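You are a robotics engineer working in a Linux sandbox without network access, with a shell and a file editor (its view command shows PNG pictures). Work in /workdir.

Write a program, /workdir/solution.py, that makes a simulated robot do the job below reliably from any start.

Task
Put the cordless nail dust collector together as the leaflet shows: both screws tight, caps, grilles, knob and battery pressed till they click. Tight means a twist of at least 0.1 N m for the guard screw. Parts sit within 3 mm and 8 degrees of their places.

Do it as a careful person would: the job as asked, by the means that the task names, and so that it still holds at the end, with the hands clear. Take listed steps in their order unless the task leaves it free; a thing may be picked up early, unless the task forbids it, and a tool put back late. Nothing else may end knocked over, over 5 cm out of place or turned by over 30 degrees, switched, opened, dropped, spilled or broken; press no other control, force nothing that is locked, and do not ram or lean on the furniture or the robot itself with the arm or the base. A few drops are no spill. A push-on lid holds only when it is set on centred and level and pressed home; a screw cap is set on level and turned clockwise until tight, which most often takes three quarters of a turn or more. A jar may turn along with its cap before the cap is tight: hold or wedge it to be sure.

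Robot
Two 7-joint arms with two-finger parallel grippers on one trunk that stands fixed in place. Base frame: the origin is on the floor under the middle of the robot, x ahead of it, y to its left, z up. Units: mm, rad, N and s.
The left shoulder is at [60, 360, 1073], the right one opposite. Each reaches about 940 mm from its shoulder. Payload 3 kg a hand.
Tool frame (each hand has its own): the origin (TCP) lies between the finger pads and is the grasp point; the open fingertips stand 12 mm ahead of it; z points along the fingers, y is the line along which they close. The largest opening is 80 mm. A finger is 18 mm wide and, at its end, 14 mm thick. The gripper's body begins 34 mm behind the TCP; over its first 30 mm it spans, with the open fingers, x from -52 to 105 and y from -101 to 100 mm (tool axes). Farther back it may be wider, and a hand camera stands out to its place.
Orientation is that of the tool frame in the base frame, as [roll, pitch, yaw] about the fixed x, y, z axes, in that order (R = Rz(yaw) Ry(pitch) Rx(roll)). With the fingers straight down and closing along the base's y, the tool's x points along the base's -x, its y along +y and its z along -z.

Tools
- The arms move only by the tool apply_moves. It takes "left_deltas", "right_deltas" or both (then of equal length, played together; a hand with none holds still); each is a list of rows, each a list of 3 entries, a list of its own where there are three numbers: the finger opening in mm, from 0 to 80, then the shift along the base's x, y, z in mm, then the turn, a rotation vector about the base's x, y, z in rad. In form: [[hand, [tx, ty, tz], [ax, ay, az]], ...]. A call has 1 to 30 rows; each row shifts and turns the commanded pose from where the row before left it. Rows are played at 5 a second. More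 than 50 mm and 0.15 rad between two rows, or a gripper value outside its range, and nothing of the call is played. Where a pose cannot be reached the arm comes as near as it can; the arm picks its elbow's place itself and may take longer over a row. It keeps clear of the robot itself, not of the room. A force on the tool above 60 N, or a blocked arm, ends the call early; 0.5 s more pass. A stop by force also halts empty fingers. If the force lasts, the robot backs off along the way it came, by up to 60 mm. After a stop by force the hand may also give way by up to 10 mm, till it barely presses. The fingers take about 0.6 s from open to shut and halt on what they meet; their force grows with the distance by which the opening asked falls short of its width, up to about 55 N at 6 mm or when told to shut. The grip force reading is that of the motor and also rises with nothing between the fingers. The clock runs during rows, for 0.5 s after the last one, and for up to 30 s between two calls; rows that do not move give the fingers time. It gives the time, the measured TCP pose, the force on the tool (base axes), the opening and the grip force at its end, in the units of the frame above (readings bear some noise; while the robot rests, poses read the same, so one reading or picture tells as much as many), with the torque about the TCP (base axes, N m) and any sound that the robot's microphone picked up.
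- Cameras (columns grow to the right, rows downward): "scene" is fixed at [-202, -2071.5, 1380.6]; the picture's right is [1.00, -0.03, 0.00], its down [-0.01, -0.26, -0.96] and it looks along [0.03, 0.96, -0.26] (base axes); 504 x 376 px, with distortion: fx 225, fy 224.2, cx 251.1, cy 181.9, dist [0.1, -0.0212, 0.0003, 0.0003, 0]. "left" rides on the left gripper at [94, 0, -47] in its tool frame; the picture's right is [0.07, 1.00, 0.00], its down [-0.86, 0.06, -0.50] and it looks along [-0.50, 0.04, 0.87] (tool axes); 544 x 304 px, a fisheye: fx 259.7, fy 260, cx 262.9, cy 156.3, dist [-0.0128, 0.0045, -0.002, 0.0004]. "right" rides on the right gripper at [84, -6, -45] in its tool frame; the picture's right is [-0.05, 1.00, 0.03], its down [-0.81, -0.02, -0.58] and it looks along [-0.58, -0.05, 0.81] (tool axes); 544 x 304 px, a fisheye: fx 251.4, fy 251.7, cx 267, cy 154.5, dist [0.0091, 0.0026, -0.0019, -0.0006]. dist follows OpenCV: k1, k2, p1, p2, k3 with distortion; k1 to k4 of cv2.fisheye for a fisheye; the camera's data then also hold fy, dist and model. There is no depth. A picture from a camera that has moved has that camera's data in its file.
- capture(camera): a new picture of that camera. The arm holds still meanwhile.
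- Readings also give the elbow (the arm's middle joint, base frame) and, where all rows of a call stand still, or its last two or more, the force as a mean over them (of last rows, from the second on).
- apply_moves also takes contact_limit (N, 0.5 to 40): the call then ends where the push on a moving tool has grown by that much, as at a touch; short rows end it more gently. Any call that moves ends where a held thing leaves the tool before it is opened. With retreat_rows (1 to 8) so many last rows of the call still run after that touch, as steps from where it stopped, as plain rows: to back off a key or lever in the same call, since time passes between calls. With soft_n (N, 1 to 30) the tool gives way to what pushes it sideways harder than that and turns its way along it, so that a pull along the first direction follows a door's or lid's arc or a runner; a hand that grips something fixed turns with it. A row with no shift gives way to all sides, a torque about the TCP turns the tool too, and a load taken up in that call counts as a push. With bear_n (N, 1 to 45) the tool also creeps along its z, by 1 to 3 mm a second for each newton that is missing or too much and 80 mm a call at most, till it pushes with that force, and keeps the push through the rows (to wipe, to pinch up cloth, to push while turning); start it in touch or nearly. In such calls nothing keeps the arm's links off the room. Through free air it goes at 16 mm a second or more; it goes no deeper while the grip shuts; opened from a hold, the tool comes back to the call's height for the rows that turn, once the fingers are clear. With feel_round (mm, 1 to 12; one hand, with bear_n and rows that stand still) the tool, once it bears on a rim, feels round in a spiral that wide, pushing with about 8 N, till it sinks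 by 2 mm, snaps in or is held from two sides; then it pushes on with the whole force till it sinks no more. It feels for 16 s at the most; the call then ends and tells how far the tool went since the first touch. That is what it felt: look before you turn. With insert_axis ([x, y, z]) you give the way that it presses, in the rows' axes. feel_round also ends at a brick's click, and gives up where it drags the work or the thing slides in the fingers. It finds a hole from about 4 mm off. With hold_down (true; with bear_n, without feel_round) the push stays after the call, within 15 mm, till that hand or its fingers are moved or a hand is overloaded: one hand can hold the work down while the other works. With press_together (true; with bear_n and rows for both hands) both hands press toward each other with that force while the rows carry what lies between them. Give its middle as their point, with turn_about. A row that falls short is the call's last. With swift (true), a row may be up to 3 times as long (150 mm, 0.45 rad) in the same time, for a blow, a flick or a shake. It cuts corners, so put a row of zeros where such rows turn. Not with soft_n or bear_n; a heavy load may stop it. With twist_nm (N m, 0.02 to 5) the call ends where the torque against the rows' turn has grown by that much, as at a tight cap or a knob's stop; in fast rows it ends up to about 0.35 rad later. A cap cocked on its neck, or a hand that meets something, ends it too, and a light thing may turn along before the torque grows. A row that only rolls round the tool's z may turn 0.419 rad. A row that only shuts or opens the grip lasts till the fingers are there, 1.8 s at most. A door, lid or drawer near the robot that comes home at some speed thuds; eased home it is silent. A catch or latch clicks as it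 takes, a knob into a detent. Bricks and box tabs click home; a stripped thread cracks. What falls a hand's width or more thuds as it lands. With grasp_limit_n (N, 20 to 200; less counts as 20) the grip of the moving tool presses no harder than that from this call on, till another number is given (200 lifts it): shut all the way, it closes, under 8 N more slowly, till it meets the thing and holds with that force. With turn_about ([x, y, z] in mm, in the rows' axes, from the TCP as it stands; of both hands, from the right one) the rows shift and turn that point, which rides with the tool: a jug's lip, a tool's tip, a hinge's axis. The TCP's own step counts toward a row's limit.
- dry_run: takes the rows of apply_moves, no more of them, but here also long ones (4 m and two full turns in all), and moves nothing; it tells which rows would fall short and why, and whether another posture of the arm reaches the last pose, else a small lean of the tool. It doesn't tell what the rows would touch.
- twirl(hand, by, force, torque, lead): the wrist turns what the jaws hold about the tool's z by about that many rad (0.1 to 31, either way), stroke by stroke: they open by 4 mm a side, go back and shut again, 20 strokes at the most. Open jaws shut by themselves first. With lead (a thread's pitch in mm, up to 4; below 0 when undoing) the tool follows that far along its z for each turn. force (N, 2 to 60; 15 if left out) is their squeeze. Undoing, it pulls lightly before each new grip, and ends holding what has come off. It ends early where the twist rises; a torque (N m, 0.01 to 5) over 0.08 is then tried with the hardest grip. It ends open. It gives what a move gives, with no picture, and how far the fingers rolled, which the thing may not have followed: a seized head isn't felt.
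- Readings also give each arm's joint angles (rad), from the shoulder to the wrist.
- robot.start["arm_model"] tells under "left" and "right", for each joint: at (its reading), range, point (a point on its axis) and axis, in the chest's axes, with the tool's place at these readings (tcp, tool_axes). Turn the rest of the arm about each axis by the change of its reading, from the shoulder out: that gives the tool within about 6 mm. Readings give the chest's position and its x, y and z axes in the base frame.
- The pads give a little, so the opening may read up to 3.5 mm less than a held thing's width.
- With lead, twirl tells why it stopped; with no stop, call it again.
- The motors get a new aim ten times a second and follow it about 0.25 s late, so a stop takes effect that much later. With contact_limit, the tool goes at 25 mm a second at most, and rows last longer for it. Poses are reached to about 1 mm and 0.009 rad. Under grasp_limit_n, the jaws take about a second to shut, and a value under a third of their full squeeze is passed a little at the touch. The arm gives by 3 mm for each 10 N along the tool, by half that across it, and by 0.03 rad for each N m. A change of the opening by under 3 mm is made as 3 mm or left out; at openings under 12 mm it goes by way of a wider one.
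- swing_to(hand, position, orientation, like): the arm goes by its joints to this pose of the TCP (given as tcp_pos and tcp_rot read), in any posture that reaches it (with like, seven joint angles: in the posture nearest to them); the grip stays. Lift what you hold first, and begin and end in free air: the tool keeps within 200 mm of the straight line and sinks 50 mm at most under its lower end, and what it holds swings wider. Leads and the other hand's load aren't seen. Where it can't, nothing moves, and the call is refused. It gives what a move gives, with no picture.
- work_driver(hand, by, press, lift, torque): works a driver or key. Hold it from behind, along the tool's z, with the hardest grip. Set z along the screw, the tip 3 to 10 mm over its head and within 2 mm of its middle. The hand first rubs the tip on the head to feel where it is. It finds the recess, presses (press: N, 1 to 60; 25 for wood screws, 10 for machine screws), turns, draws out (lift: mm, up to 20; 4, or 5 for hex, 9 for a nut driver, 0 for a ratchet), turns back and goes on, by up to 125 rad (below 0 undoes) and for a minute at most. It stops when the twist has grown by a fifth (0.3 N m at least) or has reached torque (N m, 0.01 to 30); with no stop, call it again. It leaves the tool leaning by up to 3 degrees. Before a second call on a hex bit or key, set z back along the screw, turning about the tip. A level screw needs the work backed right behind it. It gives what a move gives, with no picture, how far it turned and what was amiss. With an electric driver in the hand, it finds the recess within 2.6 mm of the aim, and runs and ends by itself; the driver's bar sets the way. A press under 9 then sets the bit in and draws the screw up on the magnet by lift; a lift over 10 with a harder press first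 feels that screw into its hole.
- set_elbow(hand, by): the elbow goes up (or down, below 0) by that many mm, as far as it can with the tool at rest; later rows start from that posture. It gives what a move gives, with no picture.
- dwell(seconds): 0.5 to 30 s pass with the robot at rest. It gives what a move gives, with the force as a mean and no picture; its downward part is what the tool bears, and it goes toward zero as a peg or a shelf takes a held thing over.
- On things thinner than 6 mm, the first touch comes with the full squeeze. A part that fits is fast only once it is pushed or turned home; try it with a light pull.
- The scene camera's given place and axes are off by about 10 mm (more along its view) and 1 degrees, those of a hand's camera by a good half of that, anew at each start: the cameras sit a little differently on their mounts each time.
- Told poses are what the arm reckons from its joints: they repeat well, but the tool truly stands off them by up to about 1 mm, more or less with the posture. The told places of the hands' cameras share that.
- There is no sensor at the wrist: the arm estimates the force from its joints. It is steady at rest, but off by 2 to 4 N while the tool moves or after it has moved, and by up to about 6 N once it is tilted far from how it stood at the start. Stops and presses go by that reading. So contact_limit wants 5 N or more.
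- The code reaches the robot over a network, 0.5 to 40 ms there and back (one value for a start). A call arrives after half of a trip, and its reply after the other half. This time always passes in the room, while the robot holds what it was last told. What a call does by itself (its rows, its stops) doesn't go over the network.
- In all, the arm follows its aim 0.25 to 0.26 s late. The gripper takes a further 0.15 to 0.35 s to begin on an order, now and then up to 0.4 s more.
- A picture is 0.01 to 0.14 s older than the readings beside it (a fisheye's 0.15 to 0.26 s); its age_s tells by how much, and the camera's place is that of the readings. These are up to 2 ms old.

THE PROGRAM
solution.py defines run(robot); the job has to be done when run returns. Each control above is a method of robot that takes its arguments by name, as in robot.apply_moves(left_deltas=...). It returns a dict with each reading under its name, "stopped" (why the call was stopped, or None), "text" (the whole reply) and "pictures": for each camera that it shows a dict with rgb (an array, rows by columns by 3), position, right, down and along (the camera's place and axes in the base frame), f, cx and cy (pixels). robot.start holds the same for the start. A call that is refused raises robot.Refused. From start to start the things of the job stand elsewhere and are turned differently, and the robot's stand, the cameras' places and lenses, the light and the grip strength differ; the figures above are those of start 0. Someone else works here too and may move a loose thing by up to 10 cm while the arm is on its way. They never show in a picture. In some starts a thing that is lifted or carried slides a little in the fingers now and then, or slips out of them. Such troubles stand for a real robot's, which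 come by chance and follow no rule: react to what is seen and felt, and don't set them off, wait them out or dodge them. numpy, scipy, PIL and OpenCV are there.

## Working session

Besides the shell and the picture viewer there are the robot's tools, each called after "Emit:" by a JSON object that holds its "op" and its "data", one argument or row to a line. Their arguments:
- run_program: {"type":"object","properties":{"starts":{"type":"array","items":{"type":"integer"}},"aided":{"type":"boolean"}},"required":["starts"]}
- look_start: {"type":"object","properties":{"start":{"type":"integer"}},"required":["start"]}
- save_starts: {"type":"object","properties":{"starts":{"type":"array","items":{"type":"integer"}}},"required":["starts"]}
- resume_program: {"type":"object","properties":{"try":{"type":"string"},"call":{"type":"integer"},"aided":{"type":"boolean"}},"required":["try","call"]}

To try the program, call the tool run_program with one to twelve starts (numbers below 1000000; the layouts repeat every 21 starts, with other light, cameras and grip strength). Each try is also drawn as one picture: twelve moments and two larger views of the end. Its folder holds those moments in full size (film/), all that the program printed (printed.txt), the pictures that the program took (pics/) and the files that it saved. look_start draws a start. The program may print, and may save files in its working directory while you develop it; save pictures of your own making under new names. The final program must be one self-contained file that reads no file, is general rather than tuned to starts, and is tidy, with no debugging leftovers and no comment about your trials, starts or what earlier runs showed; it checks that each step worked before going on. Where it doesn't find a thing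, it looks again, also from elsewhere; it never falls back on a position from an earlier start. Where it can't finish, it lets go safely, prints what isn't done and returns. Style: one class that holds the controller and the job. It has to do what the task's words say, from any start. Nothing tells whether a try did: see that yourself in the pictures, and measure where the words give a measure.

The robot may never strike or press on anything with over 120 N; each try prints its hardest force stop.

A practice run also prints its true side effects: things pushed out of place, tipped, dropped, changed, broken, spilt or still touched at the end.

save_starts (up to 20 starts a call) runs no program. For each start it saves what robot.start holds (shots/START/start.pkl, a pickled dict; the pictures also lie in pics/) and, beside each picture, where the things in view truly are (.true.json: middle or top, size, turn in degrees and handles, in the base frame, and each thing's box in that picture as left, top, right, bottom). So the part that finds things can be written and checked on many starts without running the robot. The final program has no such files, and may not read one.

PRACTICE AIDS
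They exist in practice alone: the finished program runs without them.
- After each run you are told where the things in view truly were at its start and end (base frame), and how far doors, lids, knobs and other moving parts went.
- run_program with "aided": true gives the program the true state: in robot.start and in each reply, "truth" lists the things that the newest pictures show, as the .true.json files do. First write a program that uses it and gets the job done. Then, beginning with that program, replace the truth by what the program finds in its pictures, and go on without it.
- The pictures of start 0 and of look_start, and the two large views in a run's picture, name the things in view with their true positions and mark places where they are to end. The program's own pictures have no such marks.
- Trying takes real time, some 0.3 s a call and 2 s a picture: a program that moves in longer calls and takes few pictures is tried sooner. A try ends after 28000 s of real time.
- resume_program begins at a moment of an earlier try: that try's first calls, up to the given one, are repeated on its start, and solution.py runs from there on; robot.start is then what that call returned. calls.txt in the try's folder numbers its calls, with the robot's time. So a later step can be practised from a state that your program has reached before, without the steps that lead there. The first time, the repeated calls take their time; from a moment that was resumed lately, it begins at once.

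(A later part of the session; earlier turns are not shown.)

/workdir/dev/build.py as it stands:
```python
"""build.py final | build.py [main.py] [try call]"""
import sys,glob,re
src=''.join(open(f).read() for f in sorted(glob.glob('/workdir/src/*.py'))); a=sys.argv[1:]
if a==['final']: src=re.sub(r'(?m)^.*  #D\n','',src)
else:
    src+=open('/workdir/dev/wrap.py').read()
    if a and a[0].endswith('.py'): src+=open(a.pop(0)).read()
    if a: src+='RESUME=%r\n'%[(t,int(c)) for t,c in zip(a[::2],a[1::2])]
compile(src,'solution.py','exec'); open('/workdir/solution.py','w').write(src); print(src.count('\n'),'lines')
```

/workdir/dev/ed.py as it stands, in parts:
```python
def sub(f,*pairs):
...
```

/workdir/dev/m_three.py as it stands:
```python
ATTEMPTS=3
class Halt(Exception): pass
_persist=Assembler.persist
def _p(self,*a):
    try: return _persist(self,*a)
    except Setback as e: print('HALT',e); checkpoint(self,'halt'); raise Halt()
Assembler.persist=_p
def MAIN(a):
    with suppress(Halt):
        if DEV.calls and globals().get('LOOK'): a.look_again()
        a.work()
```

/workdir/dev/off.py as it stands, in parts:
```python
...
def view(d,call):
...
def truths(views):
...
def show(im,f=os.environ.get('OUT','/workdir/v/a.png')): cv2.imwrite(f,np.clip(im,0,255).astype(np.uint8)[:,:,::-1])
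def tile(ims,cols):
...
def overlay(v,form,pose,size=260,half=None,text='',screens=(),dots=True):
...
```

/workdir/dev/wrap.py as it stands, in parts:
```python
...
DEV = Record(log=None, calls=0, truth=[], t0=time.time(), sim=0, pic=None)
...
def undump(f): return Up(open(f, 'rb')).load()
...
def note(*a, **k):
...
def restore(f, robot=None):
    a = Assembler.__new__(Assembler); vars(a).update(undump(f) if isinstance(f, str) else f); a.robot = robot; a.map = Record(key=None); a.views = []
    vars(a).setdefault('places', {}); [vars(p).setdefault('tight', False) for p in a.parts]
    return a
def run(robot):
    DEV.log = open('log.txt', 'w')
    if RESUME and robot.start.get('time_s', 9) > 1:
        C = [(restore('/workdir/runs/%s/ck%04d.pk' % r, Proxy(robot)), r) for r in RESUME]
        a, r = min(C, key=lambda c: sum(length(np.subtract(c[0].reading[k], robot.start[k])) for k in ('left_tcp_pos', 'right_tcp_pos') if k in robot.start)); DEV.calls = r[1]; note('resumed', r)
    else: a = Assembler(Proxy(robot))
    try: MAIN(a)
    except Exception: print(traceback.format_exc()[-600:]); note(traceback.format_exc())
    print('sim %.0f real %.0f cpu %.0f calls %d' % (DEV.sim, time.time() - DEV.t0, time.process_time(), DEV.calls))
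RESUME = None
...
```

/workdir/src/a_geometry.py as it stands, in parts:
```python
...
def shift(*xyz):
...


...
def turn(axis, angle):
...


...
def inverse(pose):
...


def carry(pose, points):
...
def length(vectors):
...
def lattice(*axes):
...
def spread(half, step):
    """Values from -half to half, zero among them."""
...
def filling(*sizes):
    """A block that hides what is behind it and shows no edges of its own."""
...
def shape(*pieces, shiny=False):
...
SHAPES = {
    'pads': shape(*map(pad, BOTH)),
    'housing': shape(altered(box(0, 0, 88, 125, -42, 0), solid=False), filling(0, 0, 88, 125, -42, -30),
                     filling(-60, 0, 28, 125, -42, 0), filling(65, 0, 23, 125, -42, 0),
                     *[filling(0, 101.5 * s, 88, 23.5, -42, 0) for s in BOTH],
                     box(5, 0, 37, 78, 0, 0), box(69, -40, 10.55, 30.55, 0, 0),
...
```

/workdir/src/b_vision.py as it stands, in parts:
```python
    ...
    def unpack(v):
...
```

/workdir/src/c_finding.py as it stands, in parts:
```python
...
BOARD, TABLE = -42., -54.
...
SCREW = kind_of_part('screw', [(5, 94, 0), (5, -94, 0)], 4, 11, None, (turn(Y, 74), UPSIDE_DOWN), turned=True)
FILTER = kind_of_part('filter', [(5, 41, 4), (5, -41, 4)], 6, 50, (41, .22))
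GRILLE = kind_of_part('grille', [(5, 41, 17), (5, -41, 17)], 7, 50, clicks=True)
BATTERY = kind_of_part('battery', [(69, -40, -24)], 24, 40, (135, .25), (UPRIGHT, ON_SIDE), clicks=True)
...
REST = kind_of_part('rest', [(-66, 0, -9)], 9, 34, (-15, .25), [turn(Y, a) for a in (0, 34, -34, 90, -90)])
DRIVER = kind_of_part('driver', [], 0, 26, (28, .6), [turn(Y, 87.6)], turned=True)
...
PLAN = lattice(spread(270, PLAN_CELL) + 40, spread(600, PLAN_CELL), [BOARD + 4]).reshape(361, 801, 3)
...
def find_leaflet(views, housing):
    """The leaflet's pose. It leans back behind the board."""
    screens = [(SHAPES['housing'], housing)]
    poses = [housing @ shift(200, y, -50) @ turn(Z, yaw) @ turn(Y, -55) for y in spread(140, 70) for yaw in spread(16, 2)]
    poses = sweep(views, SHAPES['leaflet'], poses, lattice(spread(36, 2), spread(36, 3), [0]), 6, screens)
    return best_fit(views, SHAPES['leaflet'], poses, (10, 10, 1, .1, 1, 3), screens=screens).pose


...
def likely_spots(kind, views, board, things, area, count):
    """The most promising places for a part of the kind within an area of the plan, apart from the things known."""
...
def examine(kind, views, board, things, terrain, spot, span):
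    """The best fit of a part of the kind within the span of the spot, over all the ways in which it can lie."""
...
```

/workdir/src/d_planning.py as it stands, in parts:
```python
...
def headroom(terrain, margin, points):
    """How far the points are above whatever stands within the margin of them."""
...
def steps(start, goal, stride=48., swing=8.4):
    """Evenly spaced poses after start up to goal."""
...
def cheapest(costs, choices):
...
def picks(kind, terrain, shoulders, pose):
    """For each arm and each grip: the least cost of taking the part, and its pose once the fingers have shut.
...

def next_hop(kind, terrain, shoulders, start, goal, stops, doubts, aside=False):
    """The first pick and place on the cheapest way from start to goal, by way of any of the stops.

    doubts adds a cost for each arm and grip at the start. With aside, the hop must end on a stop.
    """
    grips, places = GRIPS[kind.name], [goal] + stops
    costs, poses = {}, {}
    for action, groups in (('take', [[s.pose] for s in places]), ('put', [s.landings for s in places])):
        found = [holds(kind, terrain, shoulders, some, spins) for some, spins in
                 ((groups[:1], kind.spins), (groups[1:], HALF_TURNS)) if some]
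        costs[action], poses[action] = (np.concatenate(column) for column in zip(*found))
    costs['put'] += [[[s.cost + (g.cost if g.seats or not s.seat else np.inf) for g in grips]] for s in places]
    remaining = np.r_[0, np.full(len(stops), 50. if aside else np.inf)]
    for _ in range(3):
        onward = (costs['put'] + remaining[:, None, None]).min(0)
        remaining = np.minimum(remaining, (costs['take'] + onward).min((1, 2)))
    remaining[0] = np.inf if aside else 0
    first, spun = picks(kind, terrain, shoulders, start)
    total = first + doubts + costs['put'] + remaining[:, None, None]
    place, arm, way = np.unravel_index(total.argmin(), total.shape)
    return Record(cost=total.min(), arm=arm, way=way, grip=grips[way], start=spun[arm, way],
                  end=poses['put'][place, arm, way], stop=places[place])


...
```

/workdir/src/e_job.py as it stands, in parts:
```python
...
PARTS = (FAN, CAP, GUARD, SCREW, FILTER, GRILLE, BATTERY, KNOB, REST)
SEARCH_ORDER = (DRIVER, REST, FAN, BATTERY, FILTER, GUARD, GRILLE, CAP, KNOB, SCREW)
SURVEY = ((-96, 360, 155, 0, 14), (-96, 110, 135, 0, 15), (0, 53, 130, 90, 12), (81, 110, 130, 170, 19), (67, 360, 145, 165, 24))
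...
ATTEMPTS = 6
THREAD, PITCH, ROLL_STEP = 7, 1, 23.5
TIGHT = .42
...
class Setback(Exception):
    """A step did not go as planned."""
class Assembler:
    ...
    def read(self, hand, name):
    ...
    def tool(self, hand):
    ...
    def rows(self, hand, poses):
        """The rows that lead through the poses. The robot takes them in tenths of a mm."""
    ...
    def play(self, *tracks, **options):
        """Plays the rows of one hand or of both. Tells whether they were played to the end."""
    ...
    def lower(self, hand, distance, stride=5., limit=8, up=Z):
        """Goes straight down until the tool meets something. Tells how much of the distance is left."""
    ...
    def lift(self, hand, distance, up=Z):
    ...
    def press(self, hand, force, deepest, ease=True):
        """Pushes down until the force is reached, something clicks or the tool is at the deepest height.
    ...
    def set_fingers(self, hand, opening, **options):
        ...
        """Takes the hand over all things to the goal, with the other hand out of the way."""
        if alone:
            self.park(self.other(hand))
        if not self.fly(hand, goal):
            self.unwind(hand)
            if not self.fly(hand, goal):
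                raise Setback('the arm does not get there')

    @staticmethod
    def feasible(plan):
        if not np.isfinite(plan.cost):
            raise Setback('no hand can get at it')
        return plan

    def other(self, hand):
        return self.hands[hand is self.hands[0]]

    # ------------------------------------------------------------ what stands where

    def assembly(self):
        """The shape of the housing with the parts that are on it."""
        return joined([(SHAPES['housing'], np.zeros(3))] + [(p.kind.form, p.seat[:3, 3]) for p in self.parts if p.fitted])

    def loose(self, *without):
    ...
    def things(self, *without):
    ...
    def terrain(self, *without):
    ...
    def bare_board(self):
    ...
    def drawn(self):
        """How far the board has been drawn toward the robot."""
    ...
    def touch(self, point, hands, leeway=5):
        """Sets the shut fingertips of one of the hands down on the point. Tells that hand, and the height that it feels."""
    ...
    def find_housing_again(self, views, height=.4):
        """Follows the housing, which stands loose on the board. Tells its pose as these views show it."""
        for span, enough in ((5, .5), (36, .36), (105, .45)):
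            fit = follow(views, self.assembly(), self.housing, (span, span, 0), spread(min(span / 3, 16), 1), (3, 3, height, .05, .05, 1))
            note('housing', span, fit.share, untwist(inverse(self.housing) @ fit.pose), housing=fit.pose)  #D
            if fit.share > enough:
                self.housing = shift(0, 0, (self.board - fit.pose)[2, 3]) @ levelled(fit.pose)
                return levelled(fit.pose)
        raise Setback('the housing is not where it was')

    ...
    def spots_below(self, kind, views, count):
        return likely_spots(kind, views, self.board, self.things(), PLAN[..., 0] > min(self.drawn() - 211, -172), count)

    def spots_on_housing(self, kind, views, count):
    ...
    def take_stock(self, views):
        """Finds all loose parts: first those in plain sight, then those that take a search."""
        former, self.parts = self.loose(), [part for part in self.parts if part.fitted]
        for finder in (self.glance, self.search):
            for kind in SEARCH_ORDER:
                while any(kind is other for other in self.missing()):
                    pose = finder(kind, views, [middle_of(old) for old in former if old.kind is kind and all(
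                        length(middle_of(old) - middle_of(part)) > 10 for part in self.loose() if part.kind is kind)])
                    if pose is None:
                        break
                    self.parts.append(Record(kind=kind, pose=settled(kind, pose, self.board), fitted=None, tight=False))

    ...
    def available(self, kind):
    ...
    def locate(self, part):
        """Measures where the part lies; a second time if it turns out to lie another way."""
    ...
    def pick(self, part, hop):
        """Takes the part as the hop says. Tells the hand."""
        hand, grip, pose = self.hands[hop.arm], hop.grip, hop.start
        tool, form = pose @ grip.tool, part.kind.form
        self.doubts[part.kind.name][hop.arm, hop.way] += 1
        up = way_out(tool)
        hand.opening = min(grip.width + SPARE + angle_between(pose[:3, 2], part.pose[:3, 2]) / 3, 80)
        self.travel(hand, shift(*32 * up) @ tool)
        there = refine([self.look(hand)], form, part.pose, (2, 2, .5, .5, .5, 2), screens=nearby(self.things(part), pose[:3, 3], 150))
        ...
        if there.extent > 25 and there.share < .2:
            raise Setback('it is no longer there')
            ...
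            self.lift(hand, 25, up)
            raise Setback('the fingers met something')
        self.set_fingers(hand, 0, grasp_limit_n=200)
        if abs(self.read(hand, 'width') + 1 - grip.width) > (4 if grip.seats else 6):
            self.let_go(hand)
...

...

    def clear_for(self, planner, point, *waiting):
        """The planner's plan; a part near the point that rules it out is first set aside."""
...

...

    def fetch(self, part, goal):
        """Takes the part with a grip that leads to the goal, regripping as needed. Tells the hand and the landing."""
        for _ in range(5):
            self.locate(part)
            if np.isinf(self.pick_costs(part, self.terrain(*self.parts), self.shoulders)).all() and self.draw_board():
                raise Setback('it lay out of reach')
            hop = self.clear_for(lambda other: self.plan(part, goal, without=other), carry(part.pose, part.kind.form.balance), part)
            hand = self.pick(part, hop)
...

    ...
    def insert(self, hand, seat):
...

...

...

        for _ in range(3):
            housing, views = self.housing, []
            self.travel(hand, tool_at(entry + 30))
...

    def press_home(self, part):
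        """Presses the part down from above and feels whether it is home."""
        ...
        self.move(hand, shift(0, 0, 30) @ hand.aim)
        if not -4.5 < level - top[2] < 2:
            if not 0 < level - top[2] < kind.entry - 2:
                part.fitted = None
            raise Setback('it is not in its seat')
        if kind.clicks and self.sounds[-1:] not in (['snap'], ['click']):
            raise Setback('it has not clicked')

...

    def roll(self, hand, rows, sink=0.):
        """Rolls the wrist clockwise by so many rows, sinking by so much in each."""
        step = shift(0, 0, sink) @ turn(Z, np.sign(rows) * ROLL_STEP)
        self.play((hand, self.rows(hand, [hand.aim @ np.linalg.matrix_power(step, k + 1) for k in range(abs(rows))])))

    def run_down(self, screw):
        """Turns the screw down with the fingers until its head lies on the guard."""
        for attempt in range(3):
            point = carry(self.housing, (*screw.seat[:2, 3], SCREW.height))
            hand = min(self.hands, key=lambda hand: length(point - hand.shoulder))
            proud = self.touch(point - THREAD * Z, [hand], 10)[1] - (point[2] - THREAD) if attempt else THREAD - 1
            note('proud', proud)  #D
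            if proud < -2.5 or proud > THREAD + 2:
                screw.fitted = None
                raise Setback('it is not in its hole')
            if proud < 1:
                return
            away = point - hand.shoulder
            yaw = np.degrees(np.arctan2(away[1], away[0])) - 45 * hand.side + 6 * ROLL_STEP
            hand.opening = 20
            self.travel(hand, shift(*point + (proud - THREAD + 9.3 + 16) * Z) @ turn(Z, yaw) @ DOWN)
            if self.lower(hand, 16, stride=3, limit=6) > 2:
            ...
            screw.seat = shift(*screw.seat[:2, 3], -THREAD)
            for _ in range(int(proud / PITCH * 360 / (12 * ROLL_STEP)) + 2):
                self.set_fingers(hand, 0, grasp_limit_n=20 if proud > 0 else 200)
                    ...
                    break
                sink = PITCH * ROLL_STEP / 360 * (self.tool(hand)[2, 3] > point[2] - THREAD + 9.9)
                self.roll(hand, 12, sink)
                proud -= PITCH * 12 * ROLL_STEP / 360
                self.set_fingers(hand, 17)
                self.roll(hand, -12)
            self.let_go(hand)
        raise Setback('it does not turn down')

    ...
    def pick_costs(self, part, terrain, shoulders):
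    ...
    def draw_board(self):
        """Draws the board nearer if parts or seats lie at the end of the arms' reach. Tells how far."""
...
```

Emit:
{"op": "run_program", "data": {
  "starts": [10,8],
  "aided": true
}}

```text
start 10: the program ran to its end; ended at 266 s after 128 calls; force stops 0; side effects: none; picture: runs/044_start10/film.png
truly, at the start (base frame, mm): fan guard middle [864.0, 234.0, 748.0], turned -2.0 degrees; fan wheel middle [589.0, 34.0, 745.0], turned -23.0 degrees; filter cartridge middle [838.0, -265.0, 745.0], turned -94.0 degrees; fan wheel middle [567.0, 305.0, 745.0], turned 55.0 degrees; filter cartridge middle [689.0, -484.0, 745.0], turned -94.0 degrees; wrist rest middle [691.0, 294.0, 753.0], turned 52.0 degrees; hub cap middle [617.0, 124.0, 741.0], turned 72.0 degrees; filter grille middle [871.0, -483.0, 741.0], turned 105.0 degrees; hub cap middle [767.0, 87.0, 741.0], turned -16.0 degrees; guard screw middle [599.0, -121.0, 740.0], turned -99.0 degrees; filter grille middle [581.0, -184.0, 741.0], turned -81.0 degrees; speed knob middle [740.0, -288.0, 744.0], turned 114.0 degrees; battery pack middle [691.0, -383.0, 746.0], turned 0.0 degrees; cross screwdriver middle [633.0, -382.0, 751.0], turned -88.0 degrees; dust collector housing middle [744.0, -89.0, 762.0], turned -88.0 degrees; dust collector board middle [739.0, -89.0, 738.0], turned -88.0 degrees
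truly, at the end (base frame, mm): fan guard middle [864.0, 234.0, 748.0], turned -2.0 degrees; fan wheel middle [590.0, 45.0, 745.0], turned -23.0 degrees; filter cartridge middle [838.0, -265.0, 745.0], turned -94.0 degrees; filter cartridge middle [690.0, -484.0, 745.0], turned -94.0 degrees; hub cap middle [690.0, 73.0, 741.0], turned -47.0 degrees; filter grille middle [871.0, -483.0, 741.0], turned 105.0 degrees; hub cap middle [767.0, 87.0, 741.0], turned -16.0 degrees; guard screw middle [607.0, -121.0, 740.0], turned 0.0 degrees; filter grille middle [581.0, -198.0, 741.0], turned -81.0 degrees; speed knob middle [747.0, -284.0, 744.0], turned 114.0 degrees; battery pack middle [715.0, -383.0, 746.0], turned 0.0 degrees; dust collector housing middle [744.0, -89.0, 762.0], turned -88.0 degrees; dust collector board middle [739.0, -89.0, 738.0], turned -88.0 degrees; cross screwdriver middle [633.0, -382.0, 751.0], turned -88.0 degrees
grille along 14 [  0. -14.   0.] 0 [-2.  -2.   7.3] [0.7 5.5 4.7] lean 0
screw along 8 [8. 0. 0.] 75 [-0.6  2.1  5.8] [0.  2.6 3.6] lean 0
cap along 73 [ 73. -51.   0.] 0 [-1.2  0.6  5. ] [0.7 0.4 3.4] lean 0
knob along 8 [7. 4. 0.] 0 [-2.3  1.8  7.7] [ 0.4  1.9 -0.8] lean 0
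filter along 1 [1. 0. 0.] 0 [-0.3  1.4  6.2] [-0.2  1.5  4.5] lean 0
battery along 24 [24.  0.  0.] 90 [0.1 1.  5.8] [-2.8 -0.5  6.7] lean 0
fan along 11 [ 1. 11.  0.] 0 [0.7 0.5 6.4] [-0.8 -4.1  5.6] lean 0
sim 266 real 423 cpu 88 calls 128

start 8: the program ran to its end; ended at 265 s after 133 calls; force stops 0; side effects: none; picture: runs/044_start8/film.png
truly, at the start (base frame, mm): fan guard middle [826.0, 236.0, 745.0], turned 95.0 degrees; fan wheel middle [723.0, 353.0, 742.0], turned -59.0 degrees; filter cartridge middle [780.0, -247.0, 743.0], turned 6.0 degrees; fan wheel middle [682.0, 198.0, 742.0], turned 34.0 degrees; filter cartridge middle [910.0, -347.0, 739.0], turned 8.0 degrees; wrist rest middle [611.0, 241.0, 751.0], turned 91.0 degrees; hub cap middle [791.0, 86.0, 738.0], turned -168.0 degrees; guard screw middle [672.0, -345.0, 737.0], turned -158.0 degrees; filter grille middle [873.0, -478.0, 738.0], turned -146.0 degrees; hub cap middle [660.0, 274.0, 738.0], turned 22.0 degrees; guard screw middle [702.0, -377.0, 737.0], turned -43.0 degrees; filter grille middle [730.0, -501.0, 738.0], turned -170.0 degrees; battery pack middle [784.0, -357.0, 743.0], turned -84.0 degrees; dust collector housing middle [729.0, -67.0, 759.0], turned -89.0 degrees; cross screwdriver middle [616.0, -359.0, 748.0], turned -89.0 degrees; dust collector board middle [724.0, -67.0, 735.0], turned -89.0 degrees
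truly, at the end (base frame, mm): fan guard middle [826.0, 236.0, 745.0], turned 95.0 degrees; fan wheel middle [723.0, 353.0, 742.0], turned -59.0 degrees; filter cartridge middle [797.0, -247.0, 743.0], turned 6.0 degrees; fan wheel middle [683.0, 198.0, 742.0], turned 34.0 degrees; filter cartridge middle [910.0, -347.0, 738.0], turned 7.0 degrees; wrist rest middle [611.0, 241.0, 751.0], turned 91.0 degrees; filter grille middle [873.0, -478.0, 738.0], turned -146.0 degrees; hub cap middle [664.0, 273.0, 738.0], turned 23.0 degrees; filter grille middle [751.0, -502.0, 738.0], turned -170.0 degrees; speed knob middle [856.0, -37.0, 741.0], turned -6.0 degrees; battery pack middle [808.0, -358.0, 743.0], turned -84.0 degrees; dust collector housing middle [729.0, -67.0, 759.0], turned -89.0 degrees; dust collector board middle [724.0, -67.0, 735.0], turned -89.0 degrees; cross screwdriver middle [616.0, -359.0, 748.0], turned -89.0 degrees; dust collector leaflet middle [1012.0, -66.0, 854.0], turned -87.0 degrees
grille along 21 [21. -1.  0.] 0 [-0.9 -0.2  6.9] [-5.8  0.   9. ] lean 0
screw along 11 [11. -8.  0.] 75 [-0.9  0.5  6.9] [-0.2  1.   3.2] lean 0
cap along 4 [ 4. -1.  0.] 0 [-1.7 -0.1  6.6] [ 0.4 -0.3 -0.2] lean 0
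knob along 25 [12. 22.  0.] 0 [-2.5  0.   8. ] [-2.  -1.9  7.7] lean 26
filter along 17 [17.  0.  0.] 0 [-1.7  0.5  6.5] [-8.4  1.8  7. ] lean 0
battery along 24 [24. -1.  0.] 90 [-1.7 -0.2  7.5] [-6.6  0.9  6.1] lean 0
fan along 1 [1. 0. 0.] 0 [-2.3  0.6  9.3] [-1.6  0.3 -0.2] lean 0
sim 265 real 434 cpu 88 calls 133
```

View /workdir/v/a.png

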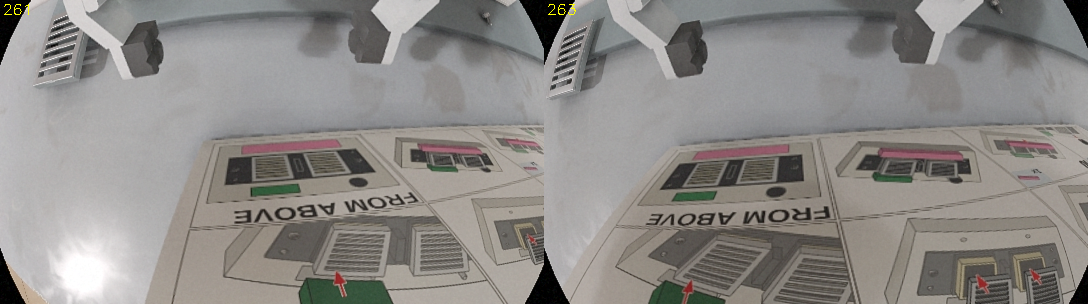

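```bash
cd /workdir && sed -n '/^def layers/,/^def make_view/p' src/b_vision.py; grep -h "inspect.*screw" runs/04[23]*/log.txt | awk '{s=$0; sub(/.*err\[/,"",s); sub(/\].*/,"",s); split(s,e," "); d=sqrt(e[1]^2+e[2]^2); if(d>3) printf "%s(%d) ",$3,d; else g=g" "$3} END{print ""; print g}' | fold -w 400
```

```text
def layers(image):
    """The picture, how its edges run at each pixel, and how much each pixel glints."""
    smooth = blur(16 * np.sqrt(image + 8), .6)
    across, down = (cv2.Scharr(smooth, -1, *order) / 32 for order in ((1, 0), (0, 1)))
    xx, yy, xy = dot(across, across), dot(down, down), dot(across, down)
    peaks = cv2.morphologyEx(blur(np.log(image.mean(-1) + 8), .5), cv2.MORPH_TOPHAT, disc(3))
    return dict(image=image, grain=np.dstack([xx - yy, 2 * xy]) / (xx + yy + 16)[..., None], glint=peaks / (peaks + .15))


def told_pose(picture):
    pose = shift(*picture['position'])
    pose[:3, :3] = Rotation.from_matrix(np.array([picture[k] for k in ('right', 'down', 'along')]).T).as_matrix()
    return pose


def make_view(picture, hand, opening):
0.23(267) 0.22(278) 0.26(320) 0(49) 0(58) 0.93(4) 1.08(267) 1.15(297) 1.15(297) 1.16(297) 1.20(296) 1.18(294) 
 0.83 0.68 0.81 0.61 0.56 0.65 0.79 0.68 0.73 0.65 0.73 0.63 0.68 0.72 0.71 0.71 0.60 0.69 0.57 0.69 0.68 0.56 0.71 0.70 0.76 0.78 0.82 0.58 0.63 0.53 0.72 0.74 0.85 0.69 0.86 0.68 0.81 0.87 0.79 0.86 0.77 1.04 0.82 0.56 0.75 0.63 0.60 0.65 0.76 0.82 0.55 0.71 0.80 0.72 0.68 0.79 0.82 0.83 0.84 0.82 0.81 0.67 0.66 0.84 0.86 0.87 0.75 0.72 0.64 0.69 0.71 0.67 0.69 0.55 0.79 0.81 0.76 0.83 0.80 0.79
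```

```bash
cd /workdir && cat > dev/t34.py <<'E'
"""screw shares on logged inspections, true and false"""
exec(open('/workdir/dev/off.py').read())
G,B,ims=[],[],[]
for d in sorted(glob.glob('runs/%s*'%sys.argv[1])):
    n=0
    for l in open(d+'/log.txt'):
        m=re.match(r'#(\d+) inspect (\S+) screw@\[(.*?)\] err\[(.*?)\]',l)
        if m:
            c=int(m[1]); spot=np.array(m[3].split(),float); bad=length(np.array(m[4].split(),float))>8; n+=1
            if n>3 and not bad: continue
            V=[view(d,k) for k in sorted(int(f[-7:-3]) for f in glob.glob(d+'/v*.pk') if int(f[-7:-3])<=c)[-2:]]; a=V[-1][1]; V=[v for v,_ in V]
            T=a.things(*[p for p in a.loose() if p.kind is SCREW]); f=examine(SCREW,V,a.board,T,a.bare_board(),spot,9); (B if bad else G).append('%.0f'%(100*f.share))
            if bad and float(m[2])>.5 and not ims: ims=[overlay(v,SCREW.form,shift(*spot)@turn(Y,74)@shift(0,0,-7),200,half=30,dots=False) for v in V]
print('true',*sorted(G,key=int)); print('false',*B); show(tile(ims,2))
E
python3 dev/t34.py 043_start3
```

```text
true 74 87
false 107 114 115 115 121 113
```

View /workdir/v/a.png

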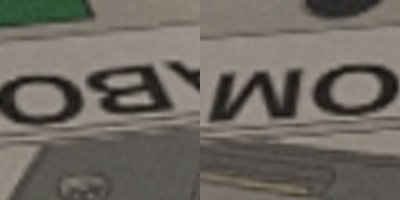

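```bash
cd /workdir && cat >> dev/off.py <<'E'
def survey_of(d):
    """survey views (calibrated) and the state after the survey"""
    ck=sorted(glob.glob(d+'/ck*.pk'))[1]; a=restore(ck); V=[]
    for f in sorted(glob.glob(d+'/v*.pk'))[1:13]:
        v,s=undump(f); v=unpack(v); h=[h for h in a.hands if h.name==v.hand][0]; v.camera=shift(*h.offset)@v.camera@h.correction; V.append(v)
    return V,a
E
cat > dev/t35.py <<'E'
exec(open('/workdir/dev/off.py').read())
for d in sorted(glob.glob('runs/04[1-3]*')):
    if len(glob.glob(d+'/ck*.pk'))<2: continue
    V,a=survey_of(d); T=[t for t in truths(V) if 'leaflet' in t['name']]
    L=find_leaflet([v for v in V if v.camera[0,2]>.2],a.housing); c=carry(L,SHAPES['leaflet'].middle)
    if T: print(d[14:],carry(inverse(a.housing),T[0]['centre'])[:2].round(),(c-T[0]['centre'])[:2].round(),end='; ')
    if d.endswith('t3'): show(tile([overlay(v,SHAPES['leaflet'],L,330,screens=[(SHAPES['housing'],a.housing)]) for v in V if v.camera[0,2]>.2][:6],3))
E
python3 dev/t35.py | tr -s ' '
```

```text
19 [292. -40.] [-2. -0.]; 21 [272. -0.] [-11. 1.]; 2 [298. -48.] [-1. -1.]; 21 [272. -0.] [-11. 1.]; 7 [292. -15.] [-2. 1.]; 1 [301. 1.] [-4. -1.]; 10 [292. -73.] [-0. 1.]; 15 [289. 30.] [-2. 1.]; 20 [295. -65.] [-1. 4.]; 8 [282. -7.] [-3. 0.]; 9 [303. 93.] [-2. -0.]; 
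```

```bash
cd /workdir && grep -h leaflet runs/043*/log.txt | cut -d' ' -f3- | tr -s ' ' | tr '\n' ' '
```

```text
[201. -8.1 -47.7] [196.4 -75.2 -49.4] [214. -8.2 -53.4] [195. -30.9 -47.9] [217.6 47.6 -47.7] [193.1 34.5 -50.7] [200.9 -64.3 -51.2] [168.4 152.6 -49.7] [183.7 -9.6 -47.6] [204.9 91.4 -48.4] 
```

View /workdir/v/a.png

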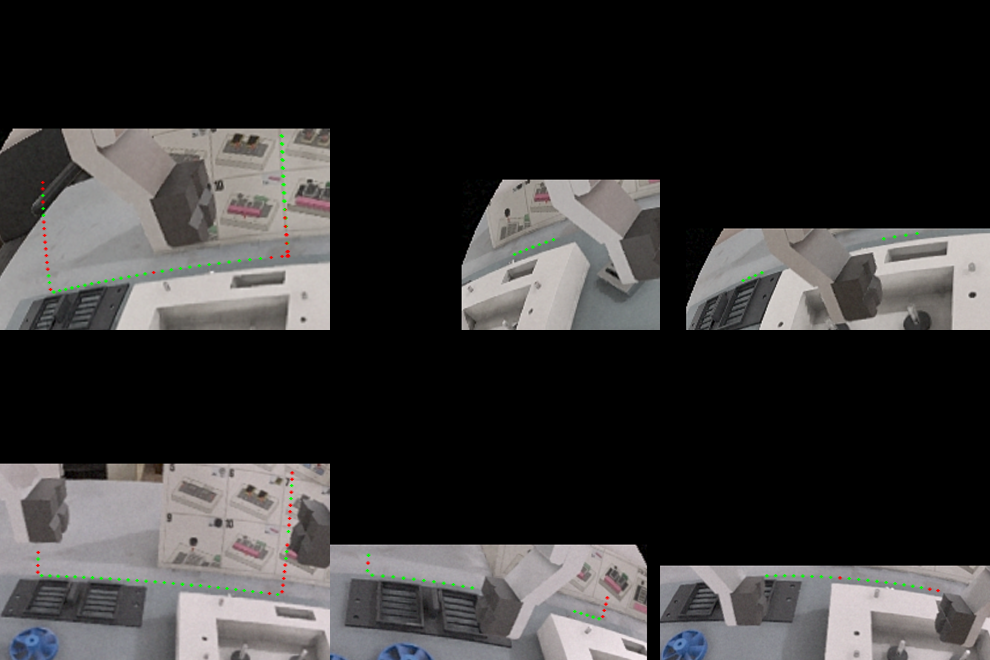

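```bash
cd /workdir && cat > /tmp/e.py <<'E'
exec(open('/workdir/dev/ed.py').read())
sub('c','''It leans back behind the board."""
    screens = [(SHAPES['housing'], housing)]''','''It leans back behind the board, whose edge must not be taken for its foot."""
    screens = [(SHAPES['housing'], housing), (shape(filling(0, 0, 165, 450, TABLE, BOARD + 3)), housing)]''',
"shift(200, y, -50)","shift(205, y, -50)","lattice(spread(36, 2), spread(36, 3), [0])","lattice(spread(28, 2), spread(36, 3), [0])")
sub('d',"def next_hop(",'''def dragging(kind, terrain, shoulders, pose, board):
    """The direction in which a hemmed-in part comes within the hands' grasp soonest."""
    ways, hull = np.array([(board @ turn(Z, angle))[:3, 0] for angle in range(0, 360, 30)]), carry(pose, kind.form.sparse)
    costs, least = np.full((1, len(ways)), np.inf), min(headroom(terrain, 0, hull).min(), 0) - 3
    for index, way in enumerate(ways):
        for distance in (12, 24, 45, 75):
            if distance > 8 * costs.min() or headroom(terrain, 0, hull + np.arange(3, distance, 3)[:, None, None] * way).min() < least:
                break
            cost = picks(kind, terrain, shoulders, shift(*distance * way) @ pose)[0].min() + distance / 8
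            costs[0, index] = min(costs[0, index], cost)
    return cheapest(costs, ways)


def next_hop(''')
sub('e',"""        return likely_spots(kind, views, self.board, self.things(), PLAN[..., 0] > min(self.drawn() - 211, -172), count)
""","""        area = (PLAN[..., 0] > min(self.drawn() - 211, -172)) & (carry(inverse(self.leaflet) @ self.board, PLAN)[..., 2] > 0)
        return likely_spots(kind, views, self.board, self.things(), area, count)
""","spread(min(span / 3, 16), 1)","spread(min(span / 3, 30), 1)",
"""            if np.isinf(self.pick_costs(part, self.terrain(*self.parts), self.shoulders)).all() and self.draw_board():
                raise Setback('it lay out of reach')
""","",
"""    def clear_for(self, planner""",'''    def drag(self, part):
        """Drags the part a little toward more room with the shut fingertips. Tells whether that was possible."""
        plan = dragging(part.kind, self.terrain(part), self.shoulders, part.pose, self.board)
        note('drag', part, plan.cost, plan.choice)  #D
        if np.isfinite(plan.cost):
            top, stroke = carry(part.pose, part.kind.form.balance), plan.choice * (18 if part.kind in FLAT_TOPPED else 9)
            hand = self.touch(top - headroom(self.terrain(), 4, top) * Z - stroke / 3, self.hands)[0]
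            self.press(hand, 8, self.tool(hand)[2, 3] - 3, ease=False)
            self.play((hand, self.rows(hand, steps(hand.aim, shift(*stroke) @ hand.aim, 3))), contact_limit=15)
            self.lift(hand, 30)
            part.pose = shift(*stroke / 2) @ part.pose
            self.locate(part)
        return np.isfinite(plan.cost)

    def ungraspable(self, part, *without):
        return np.isinf(self.pick_costs(part, self.terrain(part, *without), self.shoulders)).all()

    def loosen(self, part):
        """Finds the part anew, and gives it room if fixed things or the screwdriver keep the hands from it."""
        self.locate(part)
        movable = [other for other in self.parts if other.kind is not DRIVER]
        for _ in range(10):
            if not self.ungraspable(part, *movable):
                break
            if self.draw_board():
                raise Setback('it lay out of reach')
            if not self.drag(part):
                break

    def clear_for(self, planner''',
"""        for _ in range(5):
            self.locate(part)
""","""        for _ in range(5):
            self.loosen(part)
""","SEARCH_ORDER = (","FLAT_TOPPED = (FILTER, GRILLE, BATTERY, REST)\nSEARCH_ORDER = (",
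'''        """Rolls the wrist clockwise by so many rows, sinking by so much in each."""
        step = shift(0, 0, sink) @ turn(Z, np.sign(rows) * ROLL_STEP)
        self.play((hand, self.rows(hand, [hand.aim @ np.linalg.matrix_power(step, k + 1) for k in range(abs(rows))])))
''','''        """Rolls the wrist clockwise while it sinks, opens the fingers, and rolls back clear of the guard's collars."""
        start, end = hand.aim, shift(0, 0, -sink) @ hand.aim
        turns = [turn(Z, angle) for angle in np.linspace(0, ROLL, 13)]
        self.play((hand, self.rows(hand, [shift(0, 0, -sink * k / 12) @ start @ turns[k] for k in range(1, 13)])))
        self.set_fingers(hand, 17)
        self.play((hand, self.rows(hand, shift(0, 0, 7) @ end @ (turns + turns[-1:])[::-1])))
        self.lower(hand, 7)
''',"def roll(self, hand, rows, sink=0.):","def roll(self, hand, sink):","THREAD, PITCH, ROLL_STEP = 7, 1, 23.5","THREAD, PITCH, ROLL = 7, 1, 282",
"+ 6 * ROLL_STEP","+ ROLL / 2","360 / (12 * ROLL_STEP))","360 / ROLL)",
"""                sink = PITCH * ROLL_STEP / 360 * (self.tool(hand)[2, 3] > point[2] - THREAD + 9.9)
                self.roll(hand, 12, sink)
                proud -= PITCH * 12 * ROLL_STEP / 360
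                self.set_fingers(hand, 17)
                self.roll(hand, -12)
""","""                self.roll(hand, PITCH * ROLL / 360 * (self.tool(hand)[2, 3] > point[2] - THREAD + 9.9))
                proud -= PITCH * ROLL / 360
""",
"        for attempt in range(3):\n            point = carry(self.housing, (*screw","        for _ in range(3):\n            point = carry(self.housing, (*screw","- THREAD) if attempt else","- THREAD) if screw.seat[2, 3] else",
"""                screw.fitted = None
                raise Setback('it is not in its hole')
""","""                self.miss(screw)
""",
"""        if not -4.5 < level - top[2] < 2:
            if not 0 < level - top[2] < kind.entry - 2:
                part.fitted = None
            raise Setback('it is not in its seat')
""","""        if not -4.5 < level - top[2] < max(kind.entry - 2, 2):
            self.miss(part)
        if level - top[2] > 2:
            raise Setback('it stands proud')
""",
"    def press_home(self, part):",'''    @staticmethod
    def miss(part):
        """A part that is not felt in its seat counts as loose again if that happens twice."""
        part.fitted, part.missed = None if part.missed else part.fitted, not part.missed
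        raise Setback('it is not in its seat')

    def press_home(self, part):''',"fitted=None, tight=False","fitted=None, missed=False, tight=False")
E
python3 /tmp/e.py; sed -i "s/\[vars(p).setdefault('tight', False) for p in a.parts\]/[vars(p).setdefault(k, False) for p in a.parts for k in ('tight','missed')]/" dev/wrap.py; python3 dev/t35.py | tr -s ' '; cat > /tmp/t.py <<'E'
exec(open('/workdir/dev/off.py').read())
V,a=survey_of('runs/043_start3'); print(carry(inverse(a.housing),find_leaflet([v for v in V if v.camera[0,2]>.2],a.housing)[:3,3]))
for r,k in (('043_start15/ck0327',SCREW),('043_start14/ck0623',GRILLE)):
    a=restore('runs/%s.pk'%r); p=a.available(k)[0]; t=time.time(); d=dragging(k,a.terrain(p),a.shoulders,p.pose,a.board); print(d.cost,d.choice,time.time()-t)
E
python3 /tmp/t.py
```

```text
19 [292. -40.] [-2. -0.]; 21 [272. -0.] [6. 5.]; 2 [298. -48.] [-1. -1.]; 21 [272. -0.] [-13. 1.]; 7 [292. -15.] [-2. 1.]; 1 [301. 1.] [-4. -0.]; 10 [292. -73.] [-1. -2.]; 15 [289. 30.] [-2. 1.]; 20 [295. -65.] [-1. 4.]; 8 [282. -7.] [-3. 0.]; 9 [303. 93.] [-2. -0.]; [211.93 -51.66 -49.84]
2.1027178571422707 [-0.91  0.42  0.  ] 0.39884090423583984
3.0059151581366894 [ 0.9  -0.44  0.  ] 0.3244187831878662
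```

```bash
cd /workdir && cat > /tmp/e.py <<'E'
exec(open('/workdir/dev/ed.py').read())
sub('e',"""                raise Setback('the fingers met something')
            screw.seat = shift(*screw.seat[:2, 3], -THREAD)
""","""                raise Setback('the fingers met something')
""","""            hand.opening = 20
""","""            hand.opening, screw.seat = 20, shift(*screw.seat[:2, 3], -THREAD)
""")
E
python3 /tmp/e.py; grep -B3 "SETBACK it slipped" runs/043_start14/log.txt | cut -c1-110 | grep -v "^--\|SETBACK"; grep -h "stopped" runs/043_start3/log.txt | cut -c1-250; grep -B2 -A2 "stopped" runs/043_start3/log.txt | cut -c1-100
```

```text
  379 r n2 t776/1364 [ 778.8 -282.1  754.6] F [ 1. -1.  0.] M0.05 w68.8/66 grasp=200 
  380 r n3 t777/1366 [ 779.  -282.   778.7] F [-2. -2. -0.] M-0.08 w68.8/66 
  381 r n20 t778/1368 [ 779.  -266.2  808.1] F [ 0. -2.  0.] M0.08 w48.3/0 stopped in row 4 (right hand): the 
  446 r n2 t912/1562 [ 816.8 -376.8  754.9] F [-0. -1.  0.] M0.08 w68.8/66 grasp=200 
  447 r n3 t914/1564 [ 816.7 -376.8  778.6] F [-2.  0.  0.] M0.07 w68.8/66 
  448 r n20 t916/1567 [ 770.3 -280.6  799.8] F [ 0. -2. -2.] M0.04 w18.9/0 stopped in row 8 (right hand): the 
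  478 r n2 t1007/1681 [ 789.7 -321.2  754.5] F [1. 0. 1.] M0.01 w68.8/66 grasp=200 
  479 r n3 t1008/1682 [ 790.1 -320.8  779.2] F [ 2. -2. -2.] M-0.20 w68.8/66 
  480 r n17 t1010/1685 [ 779.6 -244.1  812.5] F [-1.  0. -2.] M-0.12 w57.3/0 stopped in row 7 (right hand): th
  180 r n8 t390/690 [ 688.8 -144.7  815.5] F [0. 0. 1.] M0.11 w9.9/0 conta=6 |stopped in row 5 (right hand): the force on the tool passed its limit at 60 N (the readings are from after the stop); the commanded pose is now the measured one
  178 r n15 t387/686 [ 688.3 -144.8  836.8] F [-1.  0.  1.] M0.19 w0.0/32 
  179 r n4 t388/687 [ 688.5 -144.3  817.6] F [-1.  0.  3.] M0.12 w0.0/31 conta=8 
  180 r n8 t390/690 [ 688.8 -144.7  815.5] F [0. 0. 1.] M0.11 w9.9/0 conta=6 |stopped in row 5 (righ
#180 pressed 0.21 []
  181 r n2 t391/691 [ 688.5 -143.9  845.5] F [-1.  2.  1.] M0.23 w0.0/0 
```

```bash
cd /workdir && python3 - <<'E'
s=open('dev/wrap.py').read()
s=s.replace("calls %d' % (DEV.sim, time.time() - DEV.t0, time.process_time(), DEV.calls))","calls %d rss %d' % (DEV.sim, time.time() - DEV.t0, time.process_time(), DEV.calls, __import__('resource').getrusage(0).ru_maxrss // 1024))")
open('dev/wrap.py','w').write(s)
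E
python3 dev/t24.py 043_start10:43; python3 dev/build.py dev/m_three.py; python3 -m pyflakes solution.py 2>/dev/null | head -5
```

```text
043_start10:43 20s [-70] scrR6(0,74) d1 d1 batR11(0,0)> batR6(45,45)> [70]
2012 lines
```

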